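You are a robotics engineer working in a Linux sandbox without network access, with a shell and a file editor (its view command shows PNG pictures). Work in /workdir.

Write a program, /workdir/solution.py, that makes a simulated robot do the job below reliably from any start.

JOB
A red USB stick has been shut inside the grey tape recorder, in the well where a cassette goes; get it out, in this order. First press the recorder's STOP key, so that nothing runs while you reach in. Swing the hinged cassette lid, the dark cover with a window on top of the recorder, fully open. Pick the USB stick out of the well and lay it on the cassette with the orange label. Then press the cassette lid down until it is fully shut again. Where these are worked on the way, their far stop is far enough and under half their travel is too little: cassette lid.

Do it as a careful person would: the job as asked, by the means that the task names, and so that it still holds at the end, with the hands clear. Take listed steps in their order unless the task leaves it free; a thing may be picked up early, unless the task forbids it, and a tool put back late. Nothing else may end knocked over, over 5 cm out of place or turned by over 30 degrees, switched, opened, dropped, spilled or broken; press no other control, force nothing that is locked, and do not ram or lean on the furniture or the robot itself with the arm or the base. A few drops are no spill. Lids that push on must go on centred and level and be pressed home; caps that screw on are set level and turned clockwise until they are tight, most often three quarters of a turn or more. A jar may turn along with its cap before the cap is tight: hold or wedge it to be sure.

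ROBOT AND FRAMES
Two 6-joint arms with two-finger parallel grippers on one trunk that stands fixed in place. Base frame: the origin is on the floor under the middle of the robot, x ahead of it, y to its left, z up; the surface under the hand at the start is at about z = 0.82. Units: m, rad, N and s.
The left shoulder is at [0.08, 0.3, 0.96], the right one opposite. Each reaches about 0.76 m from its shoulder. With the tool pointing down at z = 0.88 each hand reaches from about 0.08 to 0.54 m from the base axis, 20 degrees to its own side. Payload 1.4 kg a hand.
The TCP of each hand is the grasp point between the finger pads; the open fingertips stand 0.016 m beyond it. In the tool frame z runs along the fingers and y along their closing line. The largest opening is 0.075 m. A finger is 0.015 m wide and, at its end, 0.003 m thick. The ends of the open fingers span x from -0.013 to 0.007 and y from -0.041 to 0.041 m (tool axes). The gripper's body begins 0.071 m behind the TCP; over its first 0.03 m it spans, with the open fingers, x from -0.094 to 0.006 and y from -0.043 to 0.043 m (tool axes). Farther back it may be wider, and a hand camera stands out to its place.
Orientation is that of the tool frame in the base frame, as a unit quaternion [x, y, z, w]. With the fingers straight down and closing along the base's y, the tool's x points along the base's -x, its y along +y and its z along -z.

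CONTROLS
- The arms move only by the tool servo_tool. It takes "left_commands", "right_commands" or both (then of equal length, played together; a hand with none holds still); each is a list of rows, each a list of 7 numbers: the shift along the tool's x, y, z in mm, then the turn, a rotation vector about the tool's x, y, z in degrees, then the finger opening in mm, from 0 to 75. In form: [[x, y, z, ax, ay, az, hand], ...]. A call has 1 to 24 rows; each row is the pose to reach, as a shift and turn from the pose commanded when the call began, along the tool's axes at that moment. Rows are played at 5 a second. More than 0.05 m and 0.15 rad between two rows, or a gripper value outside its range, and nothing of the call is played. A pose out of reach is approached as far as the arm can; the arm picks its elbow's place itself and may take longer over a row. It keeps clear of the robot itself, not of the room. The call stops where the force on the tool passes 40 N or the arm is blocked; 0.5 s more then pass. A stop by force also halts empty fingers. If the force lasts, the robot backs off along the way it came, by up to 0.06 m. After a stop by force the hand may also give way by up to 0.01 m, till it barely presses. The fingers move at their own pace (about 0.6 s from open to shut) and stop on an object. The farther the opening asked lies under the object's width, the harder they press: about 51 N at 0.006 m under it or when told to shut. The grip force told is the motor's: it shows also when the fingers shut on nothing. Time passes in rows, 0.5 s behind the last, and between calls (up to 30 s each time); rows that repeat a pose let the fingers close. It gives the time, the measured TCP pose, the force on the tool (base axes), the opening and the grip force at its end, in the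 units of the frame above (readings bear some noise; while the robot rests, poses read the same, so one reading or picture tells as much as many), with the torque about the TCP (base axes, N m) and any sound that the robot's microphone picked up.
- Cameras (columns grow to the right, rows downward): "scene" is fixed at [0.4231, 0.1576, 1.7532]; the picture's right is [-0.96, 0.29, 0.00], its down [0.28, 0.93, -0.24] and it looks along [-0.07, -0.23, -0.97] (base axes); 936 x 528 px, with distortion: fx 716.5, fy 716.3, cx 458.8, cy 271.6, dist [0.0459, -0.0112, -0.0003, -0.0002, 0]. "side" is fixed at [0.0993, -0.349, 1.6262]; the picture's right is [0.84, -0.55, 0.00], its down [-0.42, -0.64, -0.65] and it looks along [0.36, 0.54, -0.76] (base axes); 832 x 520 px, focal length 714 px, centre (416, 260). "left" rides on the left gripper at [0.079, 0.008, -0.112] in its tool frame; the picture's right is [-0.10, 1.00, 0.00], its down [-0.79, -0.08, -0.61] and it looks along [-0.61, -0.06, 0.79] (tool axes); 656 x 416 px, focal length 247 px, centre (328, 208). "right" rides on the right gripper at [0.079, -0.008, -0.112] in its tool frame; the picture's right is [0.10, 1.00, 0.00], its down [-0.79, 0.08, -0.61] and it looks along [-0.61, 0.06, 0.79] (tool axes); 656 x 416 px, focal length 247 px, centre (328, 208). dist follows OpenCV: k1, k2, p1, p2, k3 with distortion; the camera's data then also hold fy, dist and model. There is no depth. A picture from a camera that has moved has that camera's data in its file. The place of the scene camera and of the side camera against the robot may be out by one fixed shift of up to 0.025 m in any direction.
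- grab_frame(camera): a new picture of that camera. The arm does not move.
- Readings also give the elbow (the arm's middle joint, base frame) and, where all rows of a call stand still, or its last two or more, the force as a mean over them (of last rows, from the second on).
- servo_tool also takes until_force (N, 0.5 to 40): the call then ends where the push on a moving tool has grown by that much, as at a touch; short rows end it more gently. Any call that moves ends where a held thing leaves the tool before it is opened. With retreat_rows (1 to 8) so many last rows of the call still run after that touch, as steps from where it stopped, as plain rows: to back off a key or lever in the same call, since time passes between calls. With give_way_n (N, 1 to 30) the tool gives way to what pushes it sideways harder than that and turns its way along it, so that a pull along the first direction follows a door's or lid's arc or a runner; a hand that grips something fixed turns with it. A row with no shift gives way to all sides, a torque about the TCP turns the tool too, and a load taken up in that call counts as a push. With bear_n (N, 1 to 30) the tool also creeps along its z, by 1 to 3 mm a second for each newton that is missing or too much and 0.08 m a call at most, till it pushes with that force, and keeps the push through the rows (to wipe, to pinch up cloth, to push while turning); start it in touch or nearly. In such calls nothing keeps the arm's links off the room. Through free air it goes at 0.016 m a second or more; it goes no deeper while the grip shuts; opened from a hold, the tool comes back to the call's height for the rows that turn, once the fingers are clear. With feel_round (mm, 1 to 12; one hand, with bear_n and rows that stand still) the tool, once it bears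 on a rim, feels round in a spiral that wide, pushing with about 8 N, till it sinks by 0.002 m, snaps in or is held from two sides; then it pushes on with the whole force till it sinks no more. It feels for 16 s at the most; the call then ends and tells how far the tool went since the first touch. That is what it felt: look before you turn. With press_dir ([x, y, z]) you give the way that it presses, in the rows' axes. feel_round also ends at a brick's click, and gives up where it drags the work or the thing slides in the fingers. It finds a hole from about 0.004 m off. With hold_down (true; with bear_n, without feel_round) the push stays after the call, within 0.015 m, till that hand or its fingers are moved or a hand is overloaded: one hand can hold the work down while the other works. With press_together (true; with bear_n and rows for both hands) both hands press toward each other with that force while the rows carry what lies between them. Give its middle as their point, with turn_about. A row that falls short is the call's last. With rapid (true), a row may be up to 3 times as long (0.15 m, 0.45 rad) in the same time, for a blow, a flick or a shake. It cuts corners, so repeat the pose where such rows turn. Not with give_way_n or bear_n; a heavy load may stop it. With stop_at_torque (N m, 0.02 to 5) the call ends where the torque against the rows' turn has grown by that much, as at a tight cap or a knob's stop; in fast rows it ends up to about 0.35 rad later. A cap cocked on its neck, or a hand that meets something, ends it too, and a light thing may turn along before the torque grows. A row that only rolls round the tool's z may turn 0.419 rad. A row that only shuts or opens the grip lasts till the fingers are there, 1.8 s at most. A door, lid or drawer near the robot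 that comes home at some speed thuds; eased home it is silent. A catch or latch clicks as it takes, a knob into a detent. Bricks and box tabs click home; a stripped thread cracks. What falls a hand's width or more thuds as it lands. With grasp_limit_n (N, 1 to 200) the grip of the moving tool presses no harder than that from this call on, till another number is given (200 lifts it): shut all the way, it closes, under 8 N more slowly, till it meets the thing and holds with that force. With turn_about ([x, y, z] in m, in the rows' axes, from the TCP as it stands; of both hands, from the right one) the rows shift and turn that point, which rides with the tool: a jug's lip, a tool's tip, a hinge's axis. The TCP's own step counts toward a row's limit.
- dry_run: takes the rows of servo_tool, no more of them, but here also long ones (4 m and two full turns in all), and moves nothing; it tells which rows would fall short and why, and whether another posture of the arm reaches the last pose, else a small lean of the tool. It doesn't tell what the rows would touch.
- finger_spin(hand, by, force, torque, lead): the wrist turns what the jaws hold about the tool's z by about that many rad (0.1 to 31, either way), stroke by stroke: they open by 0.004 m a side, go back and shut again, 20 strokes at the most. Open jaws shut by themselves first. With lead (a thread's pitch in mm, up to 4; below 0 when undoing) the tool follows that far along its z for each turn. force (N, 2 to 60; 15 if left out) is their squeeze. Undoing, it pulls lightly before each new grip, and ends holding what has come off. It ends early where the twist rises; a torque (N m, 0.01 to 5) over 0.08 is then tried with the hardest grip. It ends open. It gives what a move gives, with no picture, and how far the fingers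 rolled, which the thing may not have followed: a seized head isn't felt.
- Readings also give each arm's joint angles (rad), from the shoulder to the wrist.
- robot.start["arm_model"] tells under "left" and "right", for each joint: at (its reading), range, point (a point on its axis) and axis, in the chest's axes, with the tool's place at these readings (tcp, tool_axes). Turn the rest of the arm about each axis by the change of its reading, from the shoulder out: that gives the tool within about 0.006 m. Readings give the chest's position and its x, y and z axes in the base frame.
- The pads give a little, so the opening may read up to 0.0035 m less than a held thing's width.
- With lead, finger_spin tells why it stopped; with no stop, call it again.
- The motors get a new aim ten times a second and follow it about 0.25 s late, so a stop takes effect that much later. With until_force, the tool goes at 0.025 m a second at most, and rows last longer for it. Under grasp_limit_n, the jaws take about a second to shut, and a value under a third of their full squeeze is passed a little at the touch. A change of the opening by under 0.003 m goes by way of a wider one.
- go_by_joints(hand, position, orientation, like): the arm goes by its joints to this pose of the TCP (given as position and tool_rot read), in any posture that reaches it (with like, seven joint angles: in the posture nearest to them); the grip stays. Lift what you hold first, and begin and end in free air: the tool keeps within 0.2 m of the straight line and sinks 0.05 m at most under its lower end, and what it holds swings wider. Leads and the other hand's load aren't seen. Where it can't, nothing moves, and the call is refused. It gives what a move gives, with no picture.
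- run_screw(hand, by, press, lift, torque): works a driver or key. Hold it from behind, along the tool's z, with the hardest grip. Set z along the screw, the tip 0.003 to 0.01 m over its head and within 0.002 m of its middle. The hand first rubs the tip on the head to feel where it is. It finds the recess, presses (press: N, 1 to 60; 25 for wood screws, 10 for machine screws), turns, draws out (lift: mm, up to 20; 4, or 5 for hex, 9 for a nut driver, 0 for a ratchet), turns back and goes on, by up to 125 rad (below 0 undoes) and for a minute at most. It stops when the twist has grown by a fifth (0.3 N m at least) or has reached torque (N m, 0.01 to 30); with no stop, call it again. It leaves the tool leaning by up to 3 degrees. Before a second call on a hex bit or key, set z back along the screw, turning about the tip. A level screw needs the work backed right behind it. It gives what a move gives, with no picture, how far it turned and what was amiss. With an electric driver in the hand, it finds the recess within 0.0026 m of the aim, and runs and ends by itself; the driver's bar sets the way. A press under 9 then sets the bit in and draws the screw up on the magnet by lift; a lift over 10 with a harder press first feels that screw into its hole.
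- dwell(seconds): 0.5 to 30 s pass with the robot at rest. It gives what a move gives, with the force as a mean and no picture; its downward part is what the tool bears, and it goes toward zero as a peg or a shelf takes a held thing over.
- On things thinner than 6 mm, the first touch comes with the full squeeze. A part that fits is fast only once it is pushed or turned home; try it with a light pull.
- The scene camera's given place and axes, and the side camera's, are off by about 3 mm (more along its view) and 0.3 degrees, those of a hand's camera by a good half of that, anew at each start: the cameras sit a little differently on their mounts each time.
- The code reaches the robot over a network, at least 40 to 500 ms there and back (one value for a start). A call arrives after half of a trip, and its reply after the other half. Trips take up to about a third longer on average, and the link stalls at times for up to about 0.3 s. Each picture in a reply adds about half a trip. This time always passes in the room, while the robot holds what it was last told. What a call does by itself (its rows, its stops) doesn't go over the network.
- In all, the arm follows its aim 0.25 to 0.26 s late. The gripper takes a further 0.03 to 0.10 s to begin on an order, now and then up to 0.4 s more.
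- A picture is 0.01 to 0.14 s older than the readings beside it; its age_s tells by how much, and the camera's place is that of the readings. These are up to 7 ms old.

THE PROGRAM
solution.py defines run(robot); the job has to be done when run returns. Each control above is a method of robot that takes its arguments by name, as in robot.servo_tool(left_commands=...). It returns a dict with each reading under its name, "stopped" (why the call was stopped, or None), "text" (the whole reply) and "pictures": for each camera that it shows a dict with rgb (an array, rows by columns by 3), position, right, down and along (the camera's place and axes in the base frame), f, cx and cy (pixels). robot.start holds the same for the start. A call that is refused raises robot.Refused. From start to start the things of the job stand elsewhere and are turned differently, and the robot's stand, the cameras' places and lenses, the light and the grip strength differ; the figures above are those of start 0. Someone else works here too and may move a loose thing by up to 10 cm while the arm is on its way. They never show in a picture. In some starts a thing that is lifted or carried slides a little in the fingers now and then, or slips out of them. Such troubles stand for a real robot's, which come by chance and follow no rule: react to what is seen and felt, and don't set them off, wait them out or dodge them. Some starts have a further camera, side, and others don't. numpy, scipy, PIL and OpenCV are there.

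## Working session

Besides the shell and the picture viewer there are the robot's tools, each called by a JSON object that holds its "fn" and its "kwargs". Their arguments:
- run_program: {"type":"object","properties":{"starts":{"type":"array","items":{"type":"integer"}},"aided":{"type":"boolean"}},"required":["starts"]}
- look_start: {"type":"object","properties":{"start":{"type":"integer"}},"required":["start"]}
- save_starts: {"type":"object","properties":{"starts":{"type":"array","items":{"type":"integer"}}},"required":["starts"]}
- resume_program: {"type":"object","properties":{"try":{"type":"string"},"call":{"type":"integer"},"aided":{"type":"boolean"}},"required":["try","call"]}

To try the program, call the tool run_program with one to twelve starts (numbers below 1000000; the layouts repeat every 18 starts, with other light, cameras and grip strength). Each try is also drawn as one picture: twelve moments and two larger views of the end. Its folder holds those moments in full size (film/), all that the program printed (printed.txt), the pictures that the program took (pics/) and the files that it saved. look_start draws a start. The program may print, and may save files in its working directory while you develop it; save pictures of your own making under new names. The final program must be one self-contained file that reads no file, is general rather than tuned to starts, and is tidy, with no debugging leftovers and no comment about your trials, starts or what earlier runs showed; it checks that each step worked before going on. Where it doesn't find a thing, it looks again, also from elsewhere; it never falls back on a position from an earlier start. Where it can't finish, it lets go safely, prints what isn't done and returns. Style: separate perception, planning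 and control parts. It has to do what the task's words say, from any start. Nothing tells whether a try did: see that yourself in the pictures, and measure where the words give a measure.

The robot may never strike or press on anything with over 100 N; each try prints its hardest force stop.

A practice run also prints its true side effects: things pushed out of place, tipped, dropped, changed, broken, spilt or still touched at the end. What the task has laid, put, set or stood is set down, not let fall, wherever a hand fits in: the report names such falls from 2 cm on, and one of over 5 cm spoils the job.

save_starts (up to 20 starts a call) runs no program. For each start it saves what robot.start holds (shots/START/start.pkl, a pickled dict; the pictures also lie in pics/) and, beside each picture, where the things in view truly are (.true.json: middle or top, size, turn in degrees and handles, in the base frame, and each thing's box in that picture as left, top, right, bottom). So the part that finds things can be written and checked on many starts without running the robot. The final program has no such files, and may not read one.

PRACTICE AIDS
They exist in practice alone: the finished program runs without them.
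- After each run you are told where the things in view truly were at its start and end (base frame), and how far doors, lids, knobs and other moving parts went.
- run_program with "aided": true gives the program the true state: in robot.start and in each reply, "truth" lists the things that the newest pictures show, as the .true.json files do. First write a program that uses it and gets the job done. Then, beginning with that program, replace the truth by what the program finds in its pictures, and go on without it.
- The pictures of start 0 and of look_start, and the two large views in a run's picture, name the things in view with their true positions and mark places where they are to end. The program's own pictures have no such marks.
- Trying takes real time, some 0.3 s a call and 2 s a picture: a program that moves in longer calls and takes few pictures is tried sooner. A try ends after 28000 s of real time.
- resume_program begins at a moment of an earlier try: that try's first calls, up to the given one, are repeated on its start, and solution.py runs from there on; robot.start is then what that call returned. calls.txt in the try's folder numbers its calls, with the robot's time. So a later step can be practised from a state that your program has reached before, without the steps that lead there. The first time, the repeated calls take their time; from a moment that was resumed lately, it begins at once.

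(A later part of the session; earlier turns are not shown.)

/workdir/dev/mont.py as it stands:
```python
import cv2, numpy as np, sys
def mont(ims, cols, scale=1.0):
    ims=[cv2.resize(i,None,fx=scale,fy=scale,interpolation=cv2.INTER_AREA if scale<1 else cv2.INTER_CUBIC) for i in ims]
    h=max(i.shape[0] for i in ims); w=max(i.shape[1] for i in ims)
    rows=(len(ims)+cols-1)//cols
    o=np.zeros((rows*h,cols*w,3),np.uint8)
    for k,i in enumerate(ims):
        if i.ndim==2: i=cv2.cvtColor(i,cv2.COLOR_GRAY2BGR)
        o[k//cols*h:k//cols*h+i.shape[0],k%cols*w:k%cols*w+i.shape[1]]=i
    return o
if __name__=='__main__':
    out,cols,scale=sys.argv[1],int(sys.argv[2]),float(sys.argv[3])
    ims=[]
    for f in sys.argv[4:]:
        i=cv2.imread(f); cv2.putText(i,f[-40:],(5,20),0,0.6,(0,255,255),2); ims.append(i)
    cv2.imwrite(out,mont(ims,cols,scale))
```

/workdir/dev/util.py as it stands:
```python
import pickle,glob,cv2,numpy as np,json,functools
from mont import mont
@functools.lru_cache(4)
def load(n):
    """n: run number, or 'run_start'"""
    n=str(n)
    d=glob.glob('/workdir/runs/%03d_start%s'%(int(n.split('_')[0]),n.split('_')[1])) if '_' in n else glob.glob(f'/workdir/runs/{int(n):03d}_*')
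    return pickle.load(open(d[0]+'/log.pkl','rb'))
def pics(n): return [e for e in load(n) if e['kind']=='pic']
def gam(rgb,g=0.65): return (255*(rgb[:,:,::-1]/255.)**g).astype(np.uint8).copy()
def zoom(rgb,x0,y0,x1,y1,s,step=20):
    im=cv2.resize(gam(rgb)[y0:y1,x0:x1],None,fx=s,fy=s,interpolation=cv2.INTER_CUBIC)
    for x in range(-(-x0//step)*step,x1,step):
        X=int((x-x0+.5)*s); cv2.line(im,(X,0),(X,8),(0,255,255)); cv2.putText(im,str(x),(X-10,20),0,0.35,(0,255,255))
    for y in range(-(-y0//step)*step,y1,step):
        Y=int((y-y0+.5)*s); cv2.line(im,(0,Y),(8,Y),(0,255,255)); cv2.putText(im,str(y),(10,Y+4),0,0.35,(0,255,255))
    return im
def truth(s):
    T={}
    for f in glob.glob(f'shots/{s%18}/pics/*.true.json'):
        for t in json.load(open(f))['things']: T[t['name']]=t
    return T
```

```bash
cd /workdir && cat src/f_job.py; cat dev/logtail.py dev/build.sh dev/lib.py
```

```text
# ======================================================================================
# The job
# ======================================================================================

LID_UPRIGHT, LID_SHUT = 85.0, 1.0


class Workplace:
    """What is known of the things, and the looks and free moves that keep it up to date."""

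    def __init__(self, robot):
        self.robot = robot
        self.left, self.right = self.hands = Hand(robot, "left"), Hand(robot, "right")
        self.camera_shifts = {name: np.zeros(3) for name in ("scene", "side")
                              if name in robot.start["pictures"]}
        self.table_views = []  # from the fixed cameras, with the arms out of the way
        self.recorder = self.cassette = self.stick = None
        self.lid_angle = 0.0

    def other(self, hand):
        return self.right if hand is self.left else self.left

    def supports(self):
        """The boxes on which the stick may lie."""
        things = ((BODY_BOXES, self.recorder), (CASSETTE_BOXES[:1], self.cassette))
        return [part for boxes, frame in things if frame is not None for part in placed(boxes, frame)]

    def obstacles(self):
        if self.recorder is None:
            return []
        return self.supports() + placed(FITTINGS + lid_boxes(self.lid_angle), self.recorder)

    # Free moves

    def travel(self, hand, goal, grip=None):
        """Move through free air, with the other hand parked; tells whether the hand got there."""
        if goal is not hand.parking and not self.park(self.other(hand)):
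            return False
        hull = hand.hull(hand.opening if grip is None else grip)
        for _ in range(3):
            route = plan_route(hand, hull, goal, self.obstacles())
            if route is None:
                hand.follow([hand.pose @ pose((0, 0, -HOVER))])
                continue
            hand.follow(route, grip)
            hand.settle(goal, 9 * MM, 2)
            if distance(hand.pose, goal) < 15 * MM:
                return True
        return False

    def park(self, hand):
        return hand.parked or self.travel(hand, hand.parking)

    # Views

    def fixed_views(self):
        for name, shift in self.camera_shifts.items():
            view = View(self.robot.grab_frame(camera=name)["pictures"][name])
            view.pose = shifted(view.pose, shift)
            yield view

    def all_views(self):
        """Views from ever more places: where the arms are, past parked arms, over the table."""
        for hand in self.hands:
            if not hand.parked:
                yield hand.look()
                yield from self.fixed_views()
                if self.travel(hand, hand.pose @ pose((0.06, 0, -0.08))):
                    yield hand.look()
                self.park(hand)
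        yield from self.fixed_views()
        for hand, inward in zip(self.hands, (-1, 1)):
            for reach, heading in ((0.3, 15), (0.3, 45), (0.3, 70), (0.44, 55), (0.42, 35)):
                ahead = apply(pose(turn=(0, 0, inward * heading)), (reach, 0, 0))
                point = np.r_[(hand.arm.shoulder + ahead)[:2], TABLE_Z + 0.15]
                if self.travel(hand, tool_pose(point, inward * heading, 150 * (reach - 0.27))):
                    yield hand.look()

    def search(self, name, sight):
        if not any(sight(view) for view in self.all_views()):
            raise Unfinished(f"the {name} is nowhere to be seen")

    # Sightings: each tells whether the view shows the thing, and takes its pose from there

    def sight_recorder(self, view):
        fit = find_recorder(view, self.lid_angle, self.recorder)
        if fit and view.hand:
            as_it_stood = self.recorder is not None and abs(yaw_of(inv(self.recorder) @ fit.pose)) < 8
            yaw = yaw_of(self.recorder if as_it_stood else fit.pose)
            self.recorder = view.hand.anchor(view, fit.pose, RECORDER_Z, yaw)
        elif fit:
            self.recorder = levelled(view, fit.pose, RECORDER_Z)
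        return bool(fit)

    def sight_cassette(self, view):
        fit = find_cassette(view, self.cassette)
        if fit and view.hand and distance(view.hand.pose, fit.pose) < 0.08:
            self.cassette = view.hand.anchor(view, fit.pose, CASSETTE_Z, yaw_of(fit.pose))
        elif fit:
            self.cassette = levelled(view, fit.pose, CASSETTE_Z)
        return bool(fit)

    def sight_stick(self, view):
        """A stick close to the recorder counts only in a view that also shows the recorder."""
        def by_recorder(stick):
            return gap(stick[None, :3, 3], placed(BODY_BOXES, self.recorder)) < 40 * MM

        shows_recorder = self.sight_recorder(view)
        self.sight_cassette(view)
        sticks = [stick for stick in find_sticks(view, self.supports())
                  if distance(stick, self.stick) < 0.2 and (shows_recorder or not by_recorder(stick))
                  and distance(stick, self.recorder @ pose(RECORD_KEY)) > 15 * MM]
        self.stick = min(sticks, key=lambda stick: distance(stick, self.stick), default=self.stick)
        return bool(sticks)

    # Getting to the recorder

    def approach_recorder(self, plan, grip):
        """Bring the left hand to the first of plan()'s poses, planned anew from what it sees.

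        Gives the poses and the view from there.
        """
        hand = self.left
        for _ in range(5):
            self.travel(hand, plan()[0], grip)
            view = hand.look()
            if not self.sight_recorder(view):
                self.search("recorder", self.sight_recorder)
                continue
            poses = plan()
            if distance(hand.pose, poses[0]) < 18 * MM:
                return poses, view
        raise Unfinished("the hand doesn't get to its place at the recorder")

    def inspect_lid(self):
        """Measure the lid's angle. Past upright it can't be told from its far stop by sight."""
        for shift in ((0, 0, 0), (-0.03, 0.03, 0), (-0.03, -0.03, 0)):
            _, view = self.approach_recorder(
                lambda: [plan_overview(self.left, self.recorder @ pose(shift))], WIDE)
            angle = measure_lid(view, self.recorder)
            if angle is not None:
                self.lid_angle = LID_TRAVEL if angle > LID_UPRIGHT else angle
                return
        raise Unfinished("the lid can't be made out")

    def survey(self):
        """Find the things, and make the fixed cameras agree with the left hand's."""
        for hand in self.hands:
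            hand.follow([shifted(hand.pose, UP * 0.05), hand.parking])
        self.table_views = list(self.fixed_views())
        if not any(self.sight_recorder(view) for view in self.table_views):
            self.search("recorder", self.sight_recorder)
        self.inspect_lid()
        for name, view in zip(self.camera_shifts, self.table_views):
            fit = find_recorder(view, self.lid_angle)
            seen = levelled(view, fit.pose, RECORDER_Z) if fit else self.recorder
            if distance(seen, self.recorder) < 40 * MM:
                self.camera_shifts[name] = (self.recorder - seen)[:3, 3]
                view.pose = shifted(view.pose, self.camera_shifts[name])
        if not any(self.sight_cassette(view) for view in self.table_views):
            self.search("orange cassette", self.sight_cassette)
        self.stick = self.recorder


def press_stop(place):
    hand = place.left
    for _ in range(3):
        (above, key), _ = place.approach_recorder(lambda: plan_key_press(hand, place.recorder), 0)
        hand.follow([above])
        before = hand.clicks
        if hand.touch_down(key) and hand.clicks == before:
            hand.nudge(-UP * 6 * MM)
        clicked = hand.clicks > before and norm((hand.pose - key)[:2, 3]) < 8 * MM
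        hand.follow([above], step=10 * MM)
        if clicked:
            return
    raise Unfinished("the STOP key doesn't click")


def lift_lid(place):
    """Pinch the tab's sides lightly, so that it pivots between the pads, and raise the lid."""
    hand = place.left
    (_, pinch, *arc), _ = place.approach_recorder(
        lambda: plan_lid_lift(hand, place.recorder, place.lid_angle), ASTRIDE_TAB)
    hand.follow([shifted(pinch, UP * 12 * MM)], step=8 * MM)
    hand.settle(shifted(pinch, UP * 10 * MM), 2 * MM, 3)
    hand.settle(pinch)
    hand.set_grip(0, force=6)
    if 30 * MM < hand.opening < 42 * MM:
        hand.follow(arc, step=8 * MM)
        place.lid_angle = LID_LIFTED
    hand.set_grip(ASTRIDE_TAB)
    hand.follow([hand.pose @ pose((0, 0, -HOVER))], step=10 * MM)


def push_lid(place):
    """Push the half-open lid on, a finger on either side of its tab; tells if it got to its stop."""
    hand = place.left
    poses, _ = place.approach_recorder(
        lambda: plan_lid_push(hand, place.recorder, min(place.lid_angle, LID_LIFTED)), ASTRIDE_TAB)
    forward = place.recorder[:3, 0]
    hand.follow(poses, step=8 * MM)
    hand.settle(shifted(poses[-1], forward * MM), tries=4)
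    at_stop = (poses[-1] - hand.pose)[:3, 3] @ forward < 3 * MM
    place.lid_angle = LID_TRAVEL
    hand.follow([shifted(poses[-1], -forward * 0.04)], step=12 * MM)
    return at_stop


def open_lid(place):
    for _ in range(7):
        at_stop = False
        if place.lid_angle < 30:
            lift_lid(place)
        else:
            at_stop = push_lid(place)
        place.inspect_lid()
        if at_stop and place.lid_angle > LID_UPRIGHT:
            return
    raise Unfinished("the lid doesn't get to its far stop")


def shut_lid(place):
    hand = place.left
    place.inspect_lid()
    for attempt in range(4):
        *arc, shut = plan_lid_shut(hand, place.recorder, place.lid_angle)
        if place.travel(hand, arc[0], ASTRIDE_TAB):
            hand.follow(arc[:3], step=10 * MM)
            hand.settle(arc[2], 2.5 * MM, 3)
            hand.follow(arc[2:], step=9 * MM)
            if hand.touch_down(shut):
                hand.nudge(-UP * (3 + 3 * attempt) * MM)
            place.lid_angle = 0.0
            hand.follow([shifted(shut, UP * HOVER)], step=10 * MM)
        place.inspect_lid()
        if place.lid_angle <= LID_SHUT:
            return
    raise Unfinished(f"the lid stays at {place.lid_angle:.0f} degrees")


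def hover_over_stick(place, hand):
    """Close in on the stick, looking anew at each stage; gives the grasp, or None."""
    if hand.parked:
        hand.set_grip(WIDE)
        hand.look()  # the open fingers show how the camera sits on the hand
    grasp = plan_grasp(hand, place.stick, place.obstacles())
    for height in (2 * HOVER, HOVER, HOVER, HOVER, HOVER):
        if (grasp is None or not place.travel(hand, shifted(grasp, UP * height), ASTRIDE_STICK)
                or not place.sight_stick(hand.look())):
            return None
        grasp = plan_grasp(hand, place.stick, place.obstacles())
        if grasp is not None and distance(hand.pose, shifted(grasp, UP * HOVER)) < 12 * MM:
            return grasp
    return None


def pick_stick(place, hand):
    """Take the stick and lift it; tells whether the hand holds it."""
    grasp = hover_over_stick(place, hand)
    if grasp is None:
        place.travel(hand, hand.pose @ pose((0.02, 0, -0.04)))
        return False
    hand.follow([shifted(grasp, UP * 18 * MM)], step=8 * MM)
    hand.settle(shifted(grasp, UP * 15 * MM), 2 * MM, 3)
    hand.touch_down(grasp, late=10 * MM)
    hand.nudge(UP * 3 * MM)
    hand.set_grip(0, force=25)
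    if 6 * MM < hand.opening < 24 * MM:
        hand.taken_at = hand.pose
        hand.held = inv(hand.pose) @ place.stick
        hand.held[1, 3] = 0  # the fingers have centred it
    else:
        hand.set_grip(ASTRIDE_STICK)
    hand.follow([shifted(hand.pose, UP * CARRY)], step=8 * MM)
    return hand.held is not None


def set_down(hand, lay):
    """Lower the held stick till it rests, let go and draw back."""
    hand.follow([shifted(lay, UP * 22 * MM)], step=8 * MM)
    hand.touch_down(lay, early=12 * MM, late=15 * MM)
    if hand.pose[2, 3] > lay[2, 3] + 6 * MM:
        hand.set_grip(0, force=4)  # a light hold lets a slanting stick pivot flat
        hand.touch_down(lay, early=30 * MM)
    hand.ease_off()
    hand.held = None
    hand.set_grip(hand.opening + 11 * MM)
    hand.follow([shifted(hand.pose, UP * CARRY)], step=8 * MM)


def lay_on_cassette(place, hand):
    """Carry the stick to the cassette and lay it there; False where the hand can't get there."""
    for _ in range(6):
        lay = plan_lay(hand, place.cassette, place.obstacles())
        if lay is None or not place.travel(hand, shifted(lay, UP * CARRY)):
            return False
        view = hand.look()
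        if not place.sight_cassette(view):
            place.search("orange cassette", place.sight_cassette)
            continue
        miss = place.cassette[:3, 3] - apply(lay, FINGERTIP)
        if norm(miss) < 15 * MM:
            set_down(hand, shifted(lay, miss))
            return True
    return False


def lay_for_other_hand(place, hand):
    """Lay the stick on a bare spot of the table that the other hand reaches too."""
    spots = sorted(table_spots(place.obstacles()),
                   key=lambda spot: min(clutter(view, spot) for view in place.table_views))
    lay = plan_relay(hand, place.other(hand), spots, place.obstacles())
    if lay is None or not place.travel(hand, shifted(lay, UP * CARRY)):
        raise Unfinished("the cassette is out of reach")
    place.sight_recorder(hand.look())
    set_down(hand, lay)


def move_stick(place):
    dropped = False
    for _ in range(12):
        place.search("USB stick", place.sight_stick)
        off_middle = np.abs((inv(place.cassette) @ place.stick)[:2, 3])
        if np.all(off_middle < (25 * MM, 17 * MM)) and not dropped:
            return
        hand = choose_hand(place.hands, place.stick, place.cassette, place.obstacles())
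        try:
            if not pick_stick(place, hand):
                continue
            if not lay_on_cassette(place, hand):
                lay_for_other_hand(place, hand)
            dropped = False
        except Slipped:
            print("The stick slipped out of the fingers.")
            dropped = True
        place.stick = hand.pose
    raise Unfinished("the stick doesn't get onto the cassette")


def check_stick(place):
    for hand in place.hands:
        place.park(hand)
    move_stick(place)


def withdraw(place, hand):
    """Put back what the hand still holds, and take it out of the way."""
    with contextlib.suppress(Slipped, place.robot.Refused):
        if hand.held is not None:
            back = place.travel(hand, shifted(hand.taken_at, UP * CARRY))
            set_down(hand, hand.taken_at if back else shifted(hand.pose, -UP * CARRY))
    with contextlib.suppress(Slipped, place.robot.Refused):
        place.park(hand)


def run(robot):
    steps = [("find the things", Workplace.survey), ("press STOP", press_stop),
             ("open the lid", open_lid), ("lay the stick on the cassette", move_stick),
             ("shut the lid", shut_lid), ("see that the stick is still in place", check_stick)]
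    place = Workplace(robot)
    for index, (name, step) in enumerate(steps):
        try:
            step(place)
        except (Unfinished, robot.Refused) as reason:
            print(f"Not done: {', '.join(left for left, _ in steps[index:])} ({reason}).")
            break
        print("Done:", name)
    for hand in place.hands:
        withdraw(place, hand)

import pickle
np.set_printoptions(precision=1,suppress=True,linewidth=200)
LOG=[]; TXT=[]
def say(*a): TXT.append(' '.join(str(x) for x in a))
_print=print
def print(*a): say(*a); _print(*a)
def PP(m): return None if m is None else (str(m[:3,3]*1000)+' %.0f'%yaw_of(m))
class _Rob:
    def __init__(s,r): s._r=r
    def __getattr__(s,k): return getattr(s._r,k)
    def servo_tool(s,**k):
        r=s._r.servo_tool(**k); s.last=r; return r
    def grab_frame(s,camera):
        r=s._r.grab_frame(camera=camera)
        T={t['name']:t for t in r.get('truth') or []}
        say('PIC',sum(e['kind']=='pic' for e in LOG),camera,*[(n[:3],T[n]['centre'],T[n].get('yaw'),T[n].get('tilt')) if n!='cassette lid' else T[n]['now'] for n in('cassette lid','usb stick','tape recorder','orange cassette') if n in T])
        LOG.append(dict(kind='pic',cam=camera,c=r['pictures'][camera],truth=T)); return r
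_play=Hand.play
def _p(s,commands,grip=None,**o):
    try: return _play(s,commands,grip,**o)
    finally:
        r=s.robot.last
        extra=[l for l in r['text'].split('\n') if not l.startswith(('left_','right_','left joints allow','right joints allow','chest','clock'))]
        LOG.append(dict(kind='go',hand=s.side,cmd=s.command,reading=s.reading,pose=s.pose,r={k:v for k,v in r.items() if k!='pictures'}))
        say(' ' if not(extra or r['stopped']) else '!',s.side[0],r['clock'],len(commands),apply(s.pose,FINGERTIP)*1000,'lag',(s.reading-s.command)[:3,3]*1000,'f',np.array(r[s.side+'_ft_force']),'q',np.round(r[s.side+'_joint angles'],2)[3:5].tolist(),'op',round(s.opening*1000,1),r[s.side+'_grip_force'],r['stopped'] or '',extra or '')
Hand.play=_p
_look=Hand.look
def _l(s,*a,**k):
    m=s.mount; v=_look(s,*a,**k); [e for e in LOG if e['kind']=='pic'][-1].update(reading=s.reading,pose=s.pose,mount=s.mount,opening=s.opening)
    if m is not s.mount: say('mount',(s.given_mount@inv(s.mount))[:3,3]*1000,turn_of(s.given_mount@inv(s.mount)))
    return v
Hand.look=_l
def _wrap(ns,name,fmt):
    f=ns[name] if isinstance(ns,dict) else getattr(ns,name)
    def g(*a,**k):
        r=f(*a,**k); say(name,fmt(r,*a)); return r
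    if isinstance(ns,dict): ns[name]=g
    else: setattr(ns,name,g)
_G=globals()
for _n in('find_recorder','find_cassette'): _wrap(_G,_n,lambda r,*a: r and (PP(r.pose),round(float(r.share),2),r.count))
_wrap(_G,'measure_lid',lambda r,*a:r)
_wrap(_G,'find_sticks',lambda r,*a:[PP(x) for x in r])
_wrap(_G,'plan_route',lambda r,*a:r and len(r))
for _n in('plan_grasp','plan_lay','plan_relay'): _wrap(_G,_n,lambda r,*a: None if r is None else (str(apply(r,FINGERTIP)*1000),'tilt %.0f'%np.degrees(np.arccos(-r[2,2])),'head %.0f'%((yaw_of(r))%360-180),'lean %.0f'%np.degrees(np.arcsin(r[2,1]))))
_wrap(Hand,'anchor',lambda r,s,*a:(PP(r),round(float(s.height_error)*1000,1),str(turn_of(s.turn_error))))
_wrap(Hand,'touch_down',lambda r,s,t,*a:(r,str((s.pose-t)[:3,3]*1000)))
_wrap(Hand,'settle',lambda r,s,t,*a:str((s.pose-t)[:3,3]*1000))
_wrap(Hand,'set_grip',lambda r,s,*a:round(s.opening*1000,1))
_wrap(_G,'push_lid',lambda r,*a:r)
_run=run
def run(robot):
    try: _run(_Rob(robot))
    finally:
        pickle.dump(LOG,open('log.pkl','wb')); open('log.txt','w').write('\n'.join(TXT)+'\n')
cd /workdir; cat src/[a-z]_*.py "$@" > solution.py; python3 -c "import solution"
import glob
exec(''.join(open(f).read() for f in sorted(glob.glob('/workdir/src/[a-z]_*.py'))))
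from util import *
np.set_printoptions(precision=1,suppress=True,linewidth=200)
def start(s): return pickle.load(open(f'/workdir/shots/{s}/start.pkl','rb'))
```

```bash
cd /workdir/dev && sed -i "s#glob.glob(f'shots/#glob.glob(f'/workdir/shots/#" util.py && export OMP_NUM_THREADS=1 && time python3 t30.py
```

```text
0 True 0.5s 25,10,25,38,43 l t30 l2 lay30 0.1s | 25,10,28,40,48 l t37 l6 lay37 0.3s | 25,10,25,38,43 l t30 l2 lay30 0.1s
1 True 0.6s 25,10,25,38,35 l t30 l2 lay30 0.1s | 25,10,25,38,40 l t30 l2 lay30 0.1s | 25,10,25,38,35 l t30 l2 lay30 0.1s
2 True 0.7s 25,10,25,38,35 l t30 l2 lay30 0.1s | 25,10,25,38,35 l t30 l2 lay33 0.2s | 25,10,25,38,35 l t30 l2 lay30 0.1s
3 True 1.2s 25,10,25,38,35 l t30 l2 lay30 0.1s | 25,10,25,38,35 l t30 l2 lay30 0.1s | 25,10,25,38,35 l t30 l2 lay30 0.1s
4 True 0.7s 25,10,25,38,43 l t30 l2 lay33 0.2s | 25,10,28,40,48 l t37 l6 lay37 0.4s | 25,10,25,38,43 l t30 l2 lay33 0.2s
5 True 0.5s 25,10,25,38,43 l t30 l2 lay36 0.3s | 25,10,28,40,48 l t37 l6 lay43 0.7s | 25,10,25,38,43 l t30 l2 lay36 0.3s
6 True 0.5s 25,10,25,38,43 l t30 l2 lay30 0.1s | 25,10,28,40,48 l t37 l6 lay37 0.3s | 25,10,25,38,43 l t30 l2 lay30 0.1s
7 True 0.8s 25,10,25,38,35 l t30 l2 lay30 0.1s | 25,10,25,38,40 l t30 l2 lay30 0.1s | 25,10,25,38,35 l t30 l2 lay30 0.1s
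8 False 0.7s 25,10,25,38,38 l t30 l2 lay30 0.1s | 25,10,25,38,45 l t30 l6 lay30 0.3s | 25,10,25,38,38 l t30 l2 lay30 0.1s
9 True 0.6s 25,10,25,38,35 l t30 l2 lay30 0.1s | 25,10,25,38,40 l t30 l4 lay36 0.4s | 25,10,25,38,35 l t30 l2 lay30 0.1s
10 True 0.6s 25,10,25,38,35 l t30 l2 lay30 0.1s | 25,10,25,38,40 l t30 l4 lay30 0.2s | 25,10,25,38,35 l t30 l2 lay30 0.1s
11 True 0.7s 25,10,25,38,35 l t30 l2 lay30 0.1s | 25,10,25,38,40 l t30 l4 lay30 0.2s | 25,10,25,38,35 l t30 l2 lay30 0.1s
12 True 0.7s 25,10,25,38,38 l t30 l2 lay30 0.1s | 25,10,25,38,45 l t30 l6 lay30 0.4s | 25,10,25,38,38 l t30 l2 lay30 0.1s
13 True 0.6s 25,10,25,38,35 l t30 l2 lay30 0.1s | 25,10,25,38,35 l t30 l2 lay30 0.1s | 25,10,25,38,35 l t30 l2 lay30 0.1s
14 True 0.5s 25,10,25,38,43 l t30 l2 lay30 0.1s | 25,10,28,40,48 l t37 l6 lay37 0.3s | 25,10,25,38,43 l t30 l2 lay30 0.1s
15 True 0.5s 25,10,25,38,35 l t30 l2 lay30 0.1s | 25,10,25,38,40 l t30 l2 lay30 0.2s | 25,10,25,38,35 l t30 l2 lay30 0.1s
16 True 0.6s 25,10,25,38,35 l t30 l2 RELAY [480. -10.] 1.1s | 25,10,25,38,40 l t30 l4 RELAY [480. -10.] 1.2s | 25,10,25,38,35 l t30 l2 RELAY [480. -10.] 1.1s
17 True 0.5s 25,10,25,38,38 l t30 l2 RELAY [450. -25.] 1.2s | 25,10,25,38,45 l t30 l6 RELAY [450. -25.] 1.4s | 25,10,25,38,38 l t30 l2 RELAY [450. -25.] 1.1s
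[-8.9  3.5 -7.7]
real	0m33.937s
user	0m33.799s
sys	0m0.156s
```

```bash
cd /workdir && bash dev/build.sh dev/logtail.py && echo ok
```

```text
ok
```

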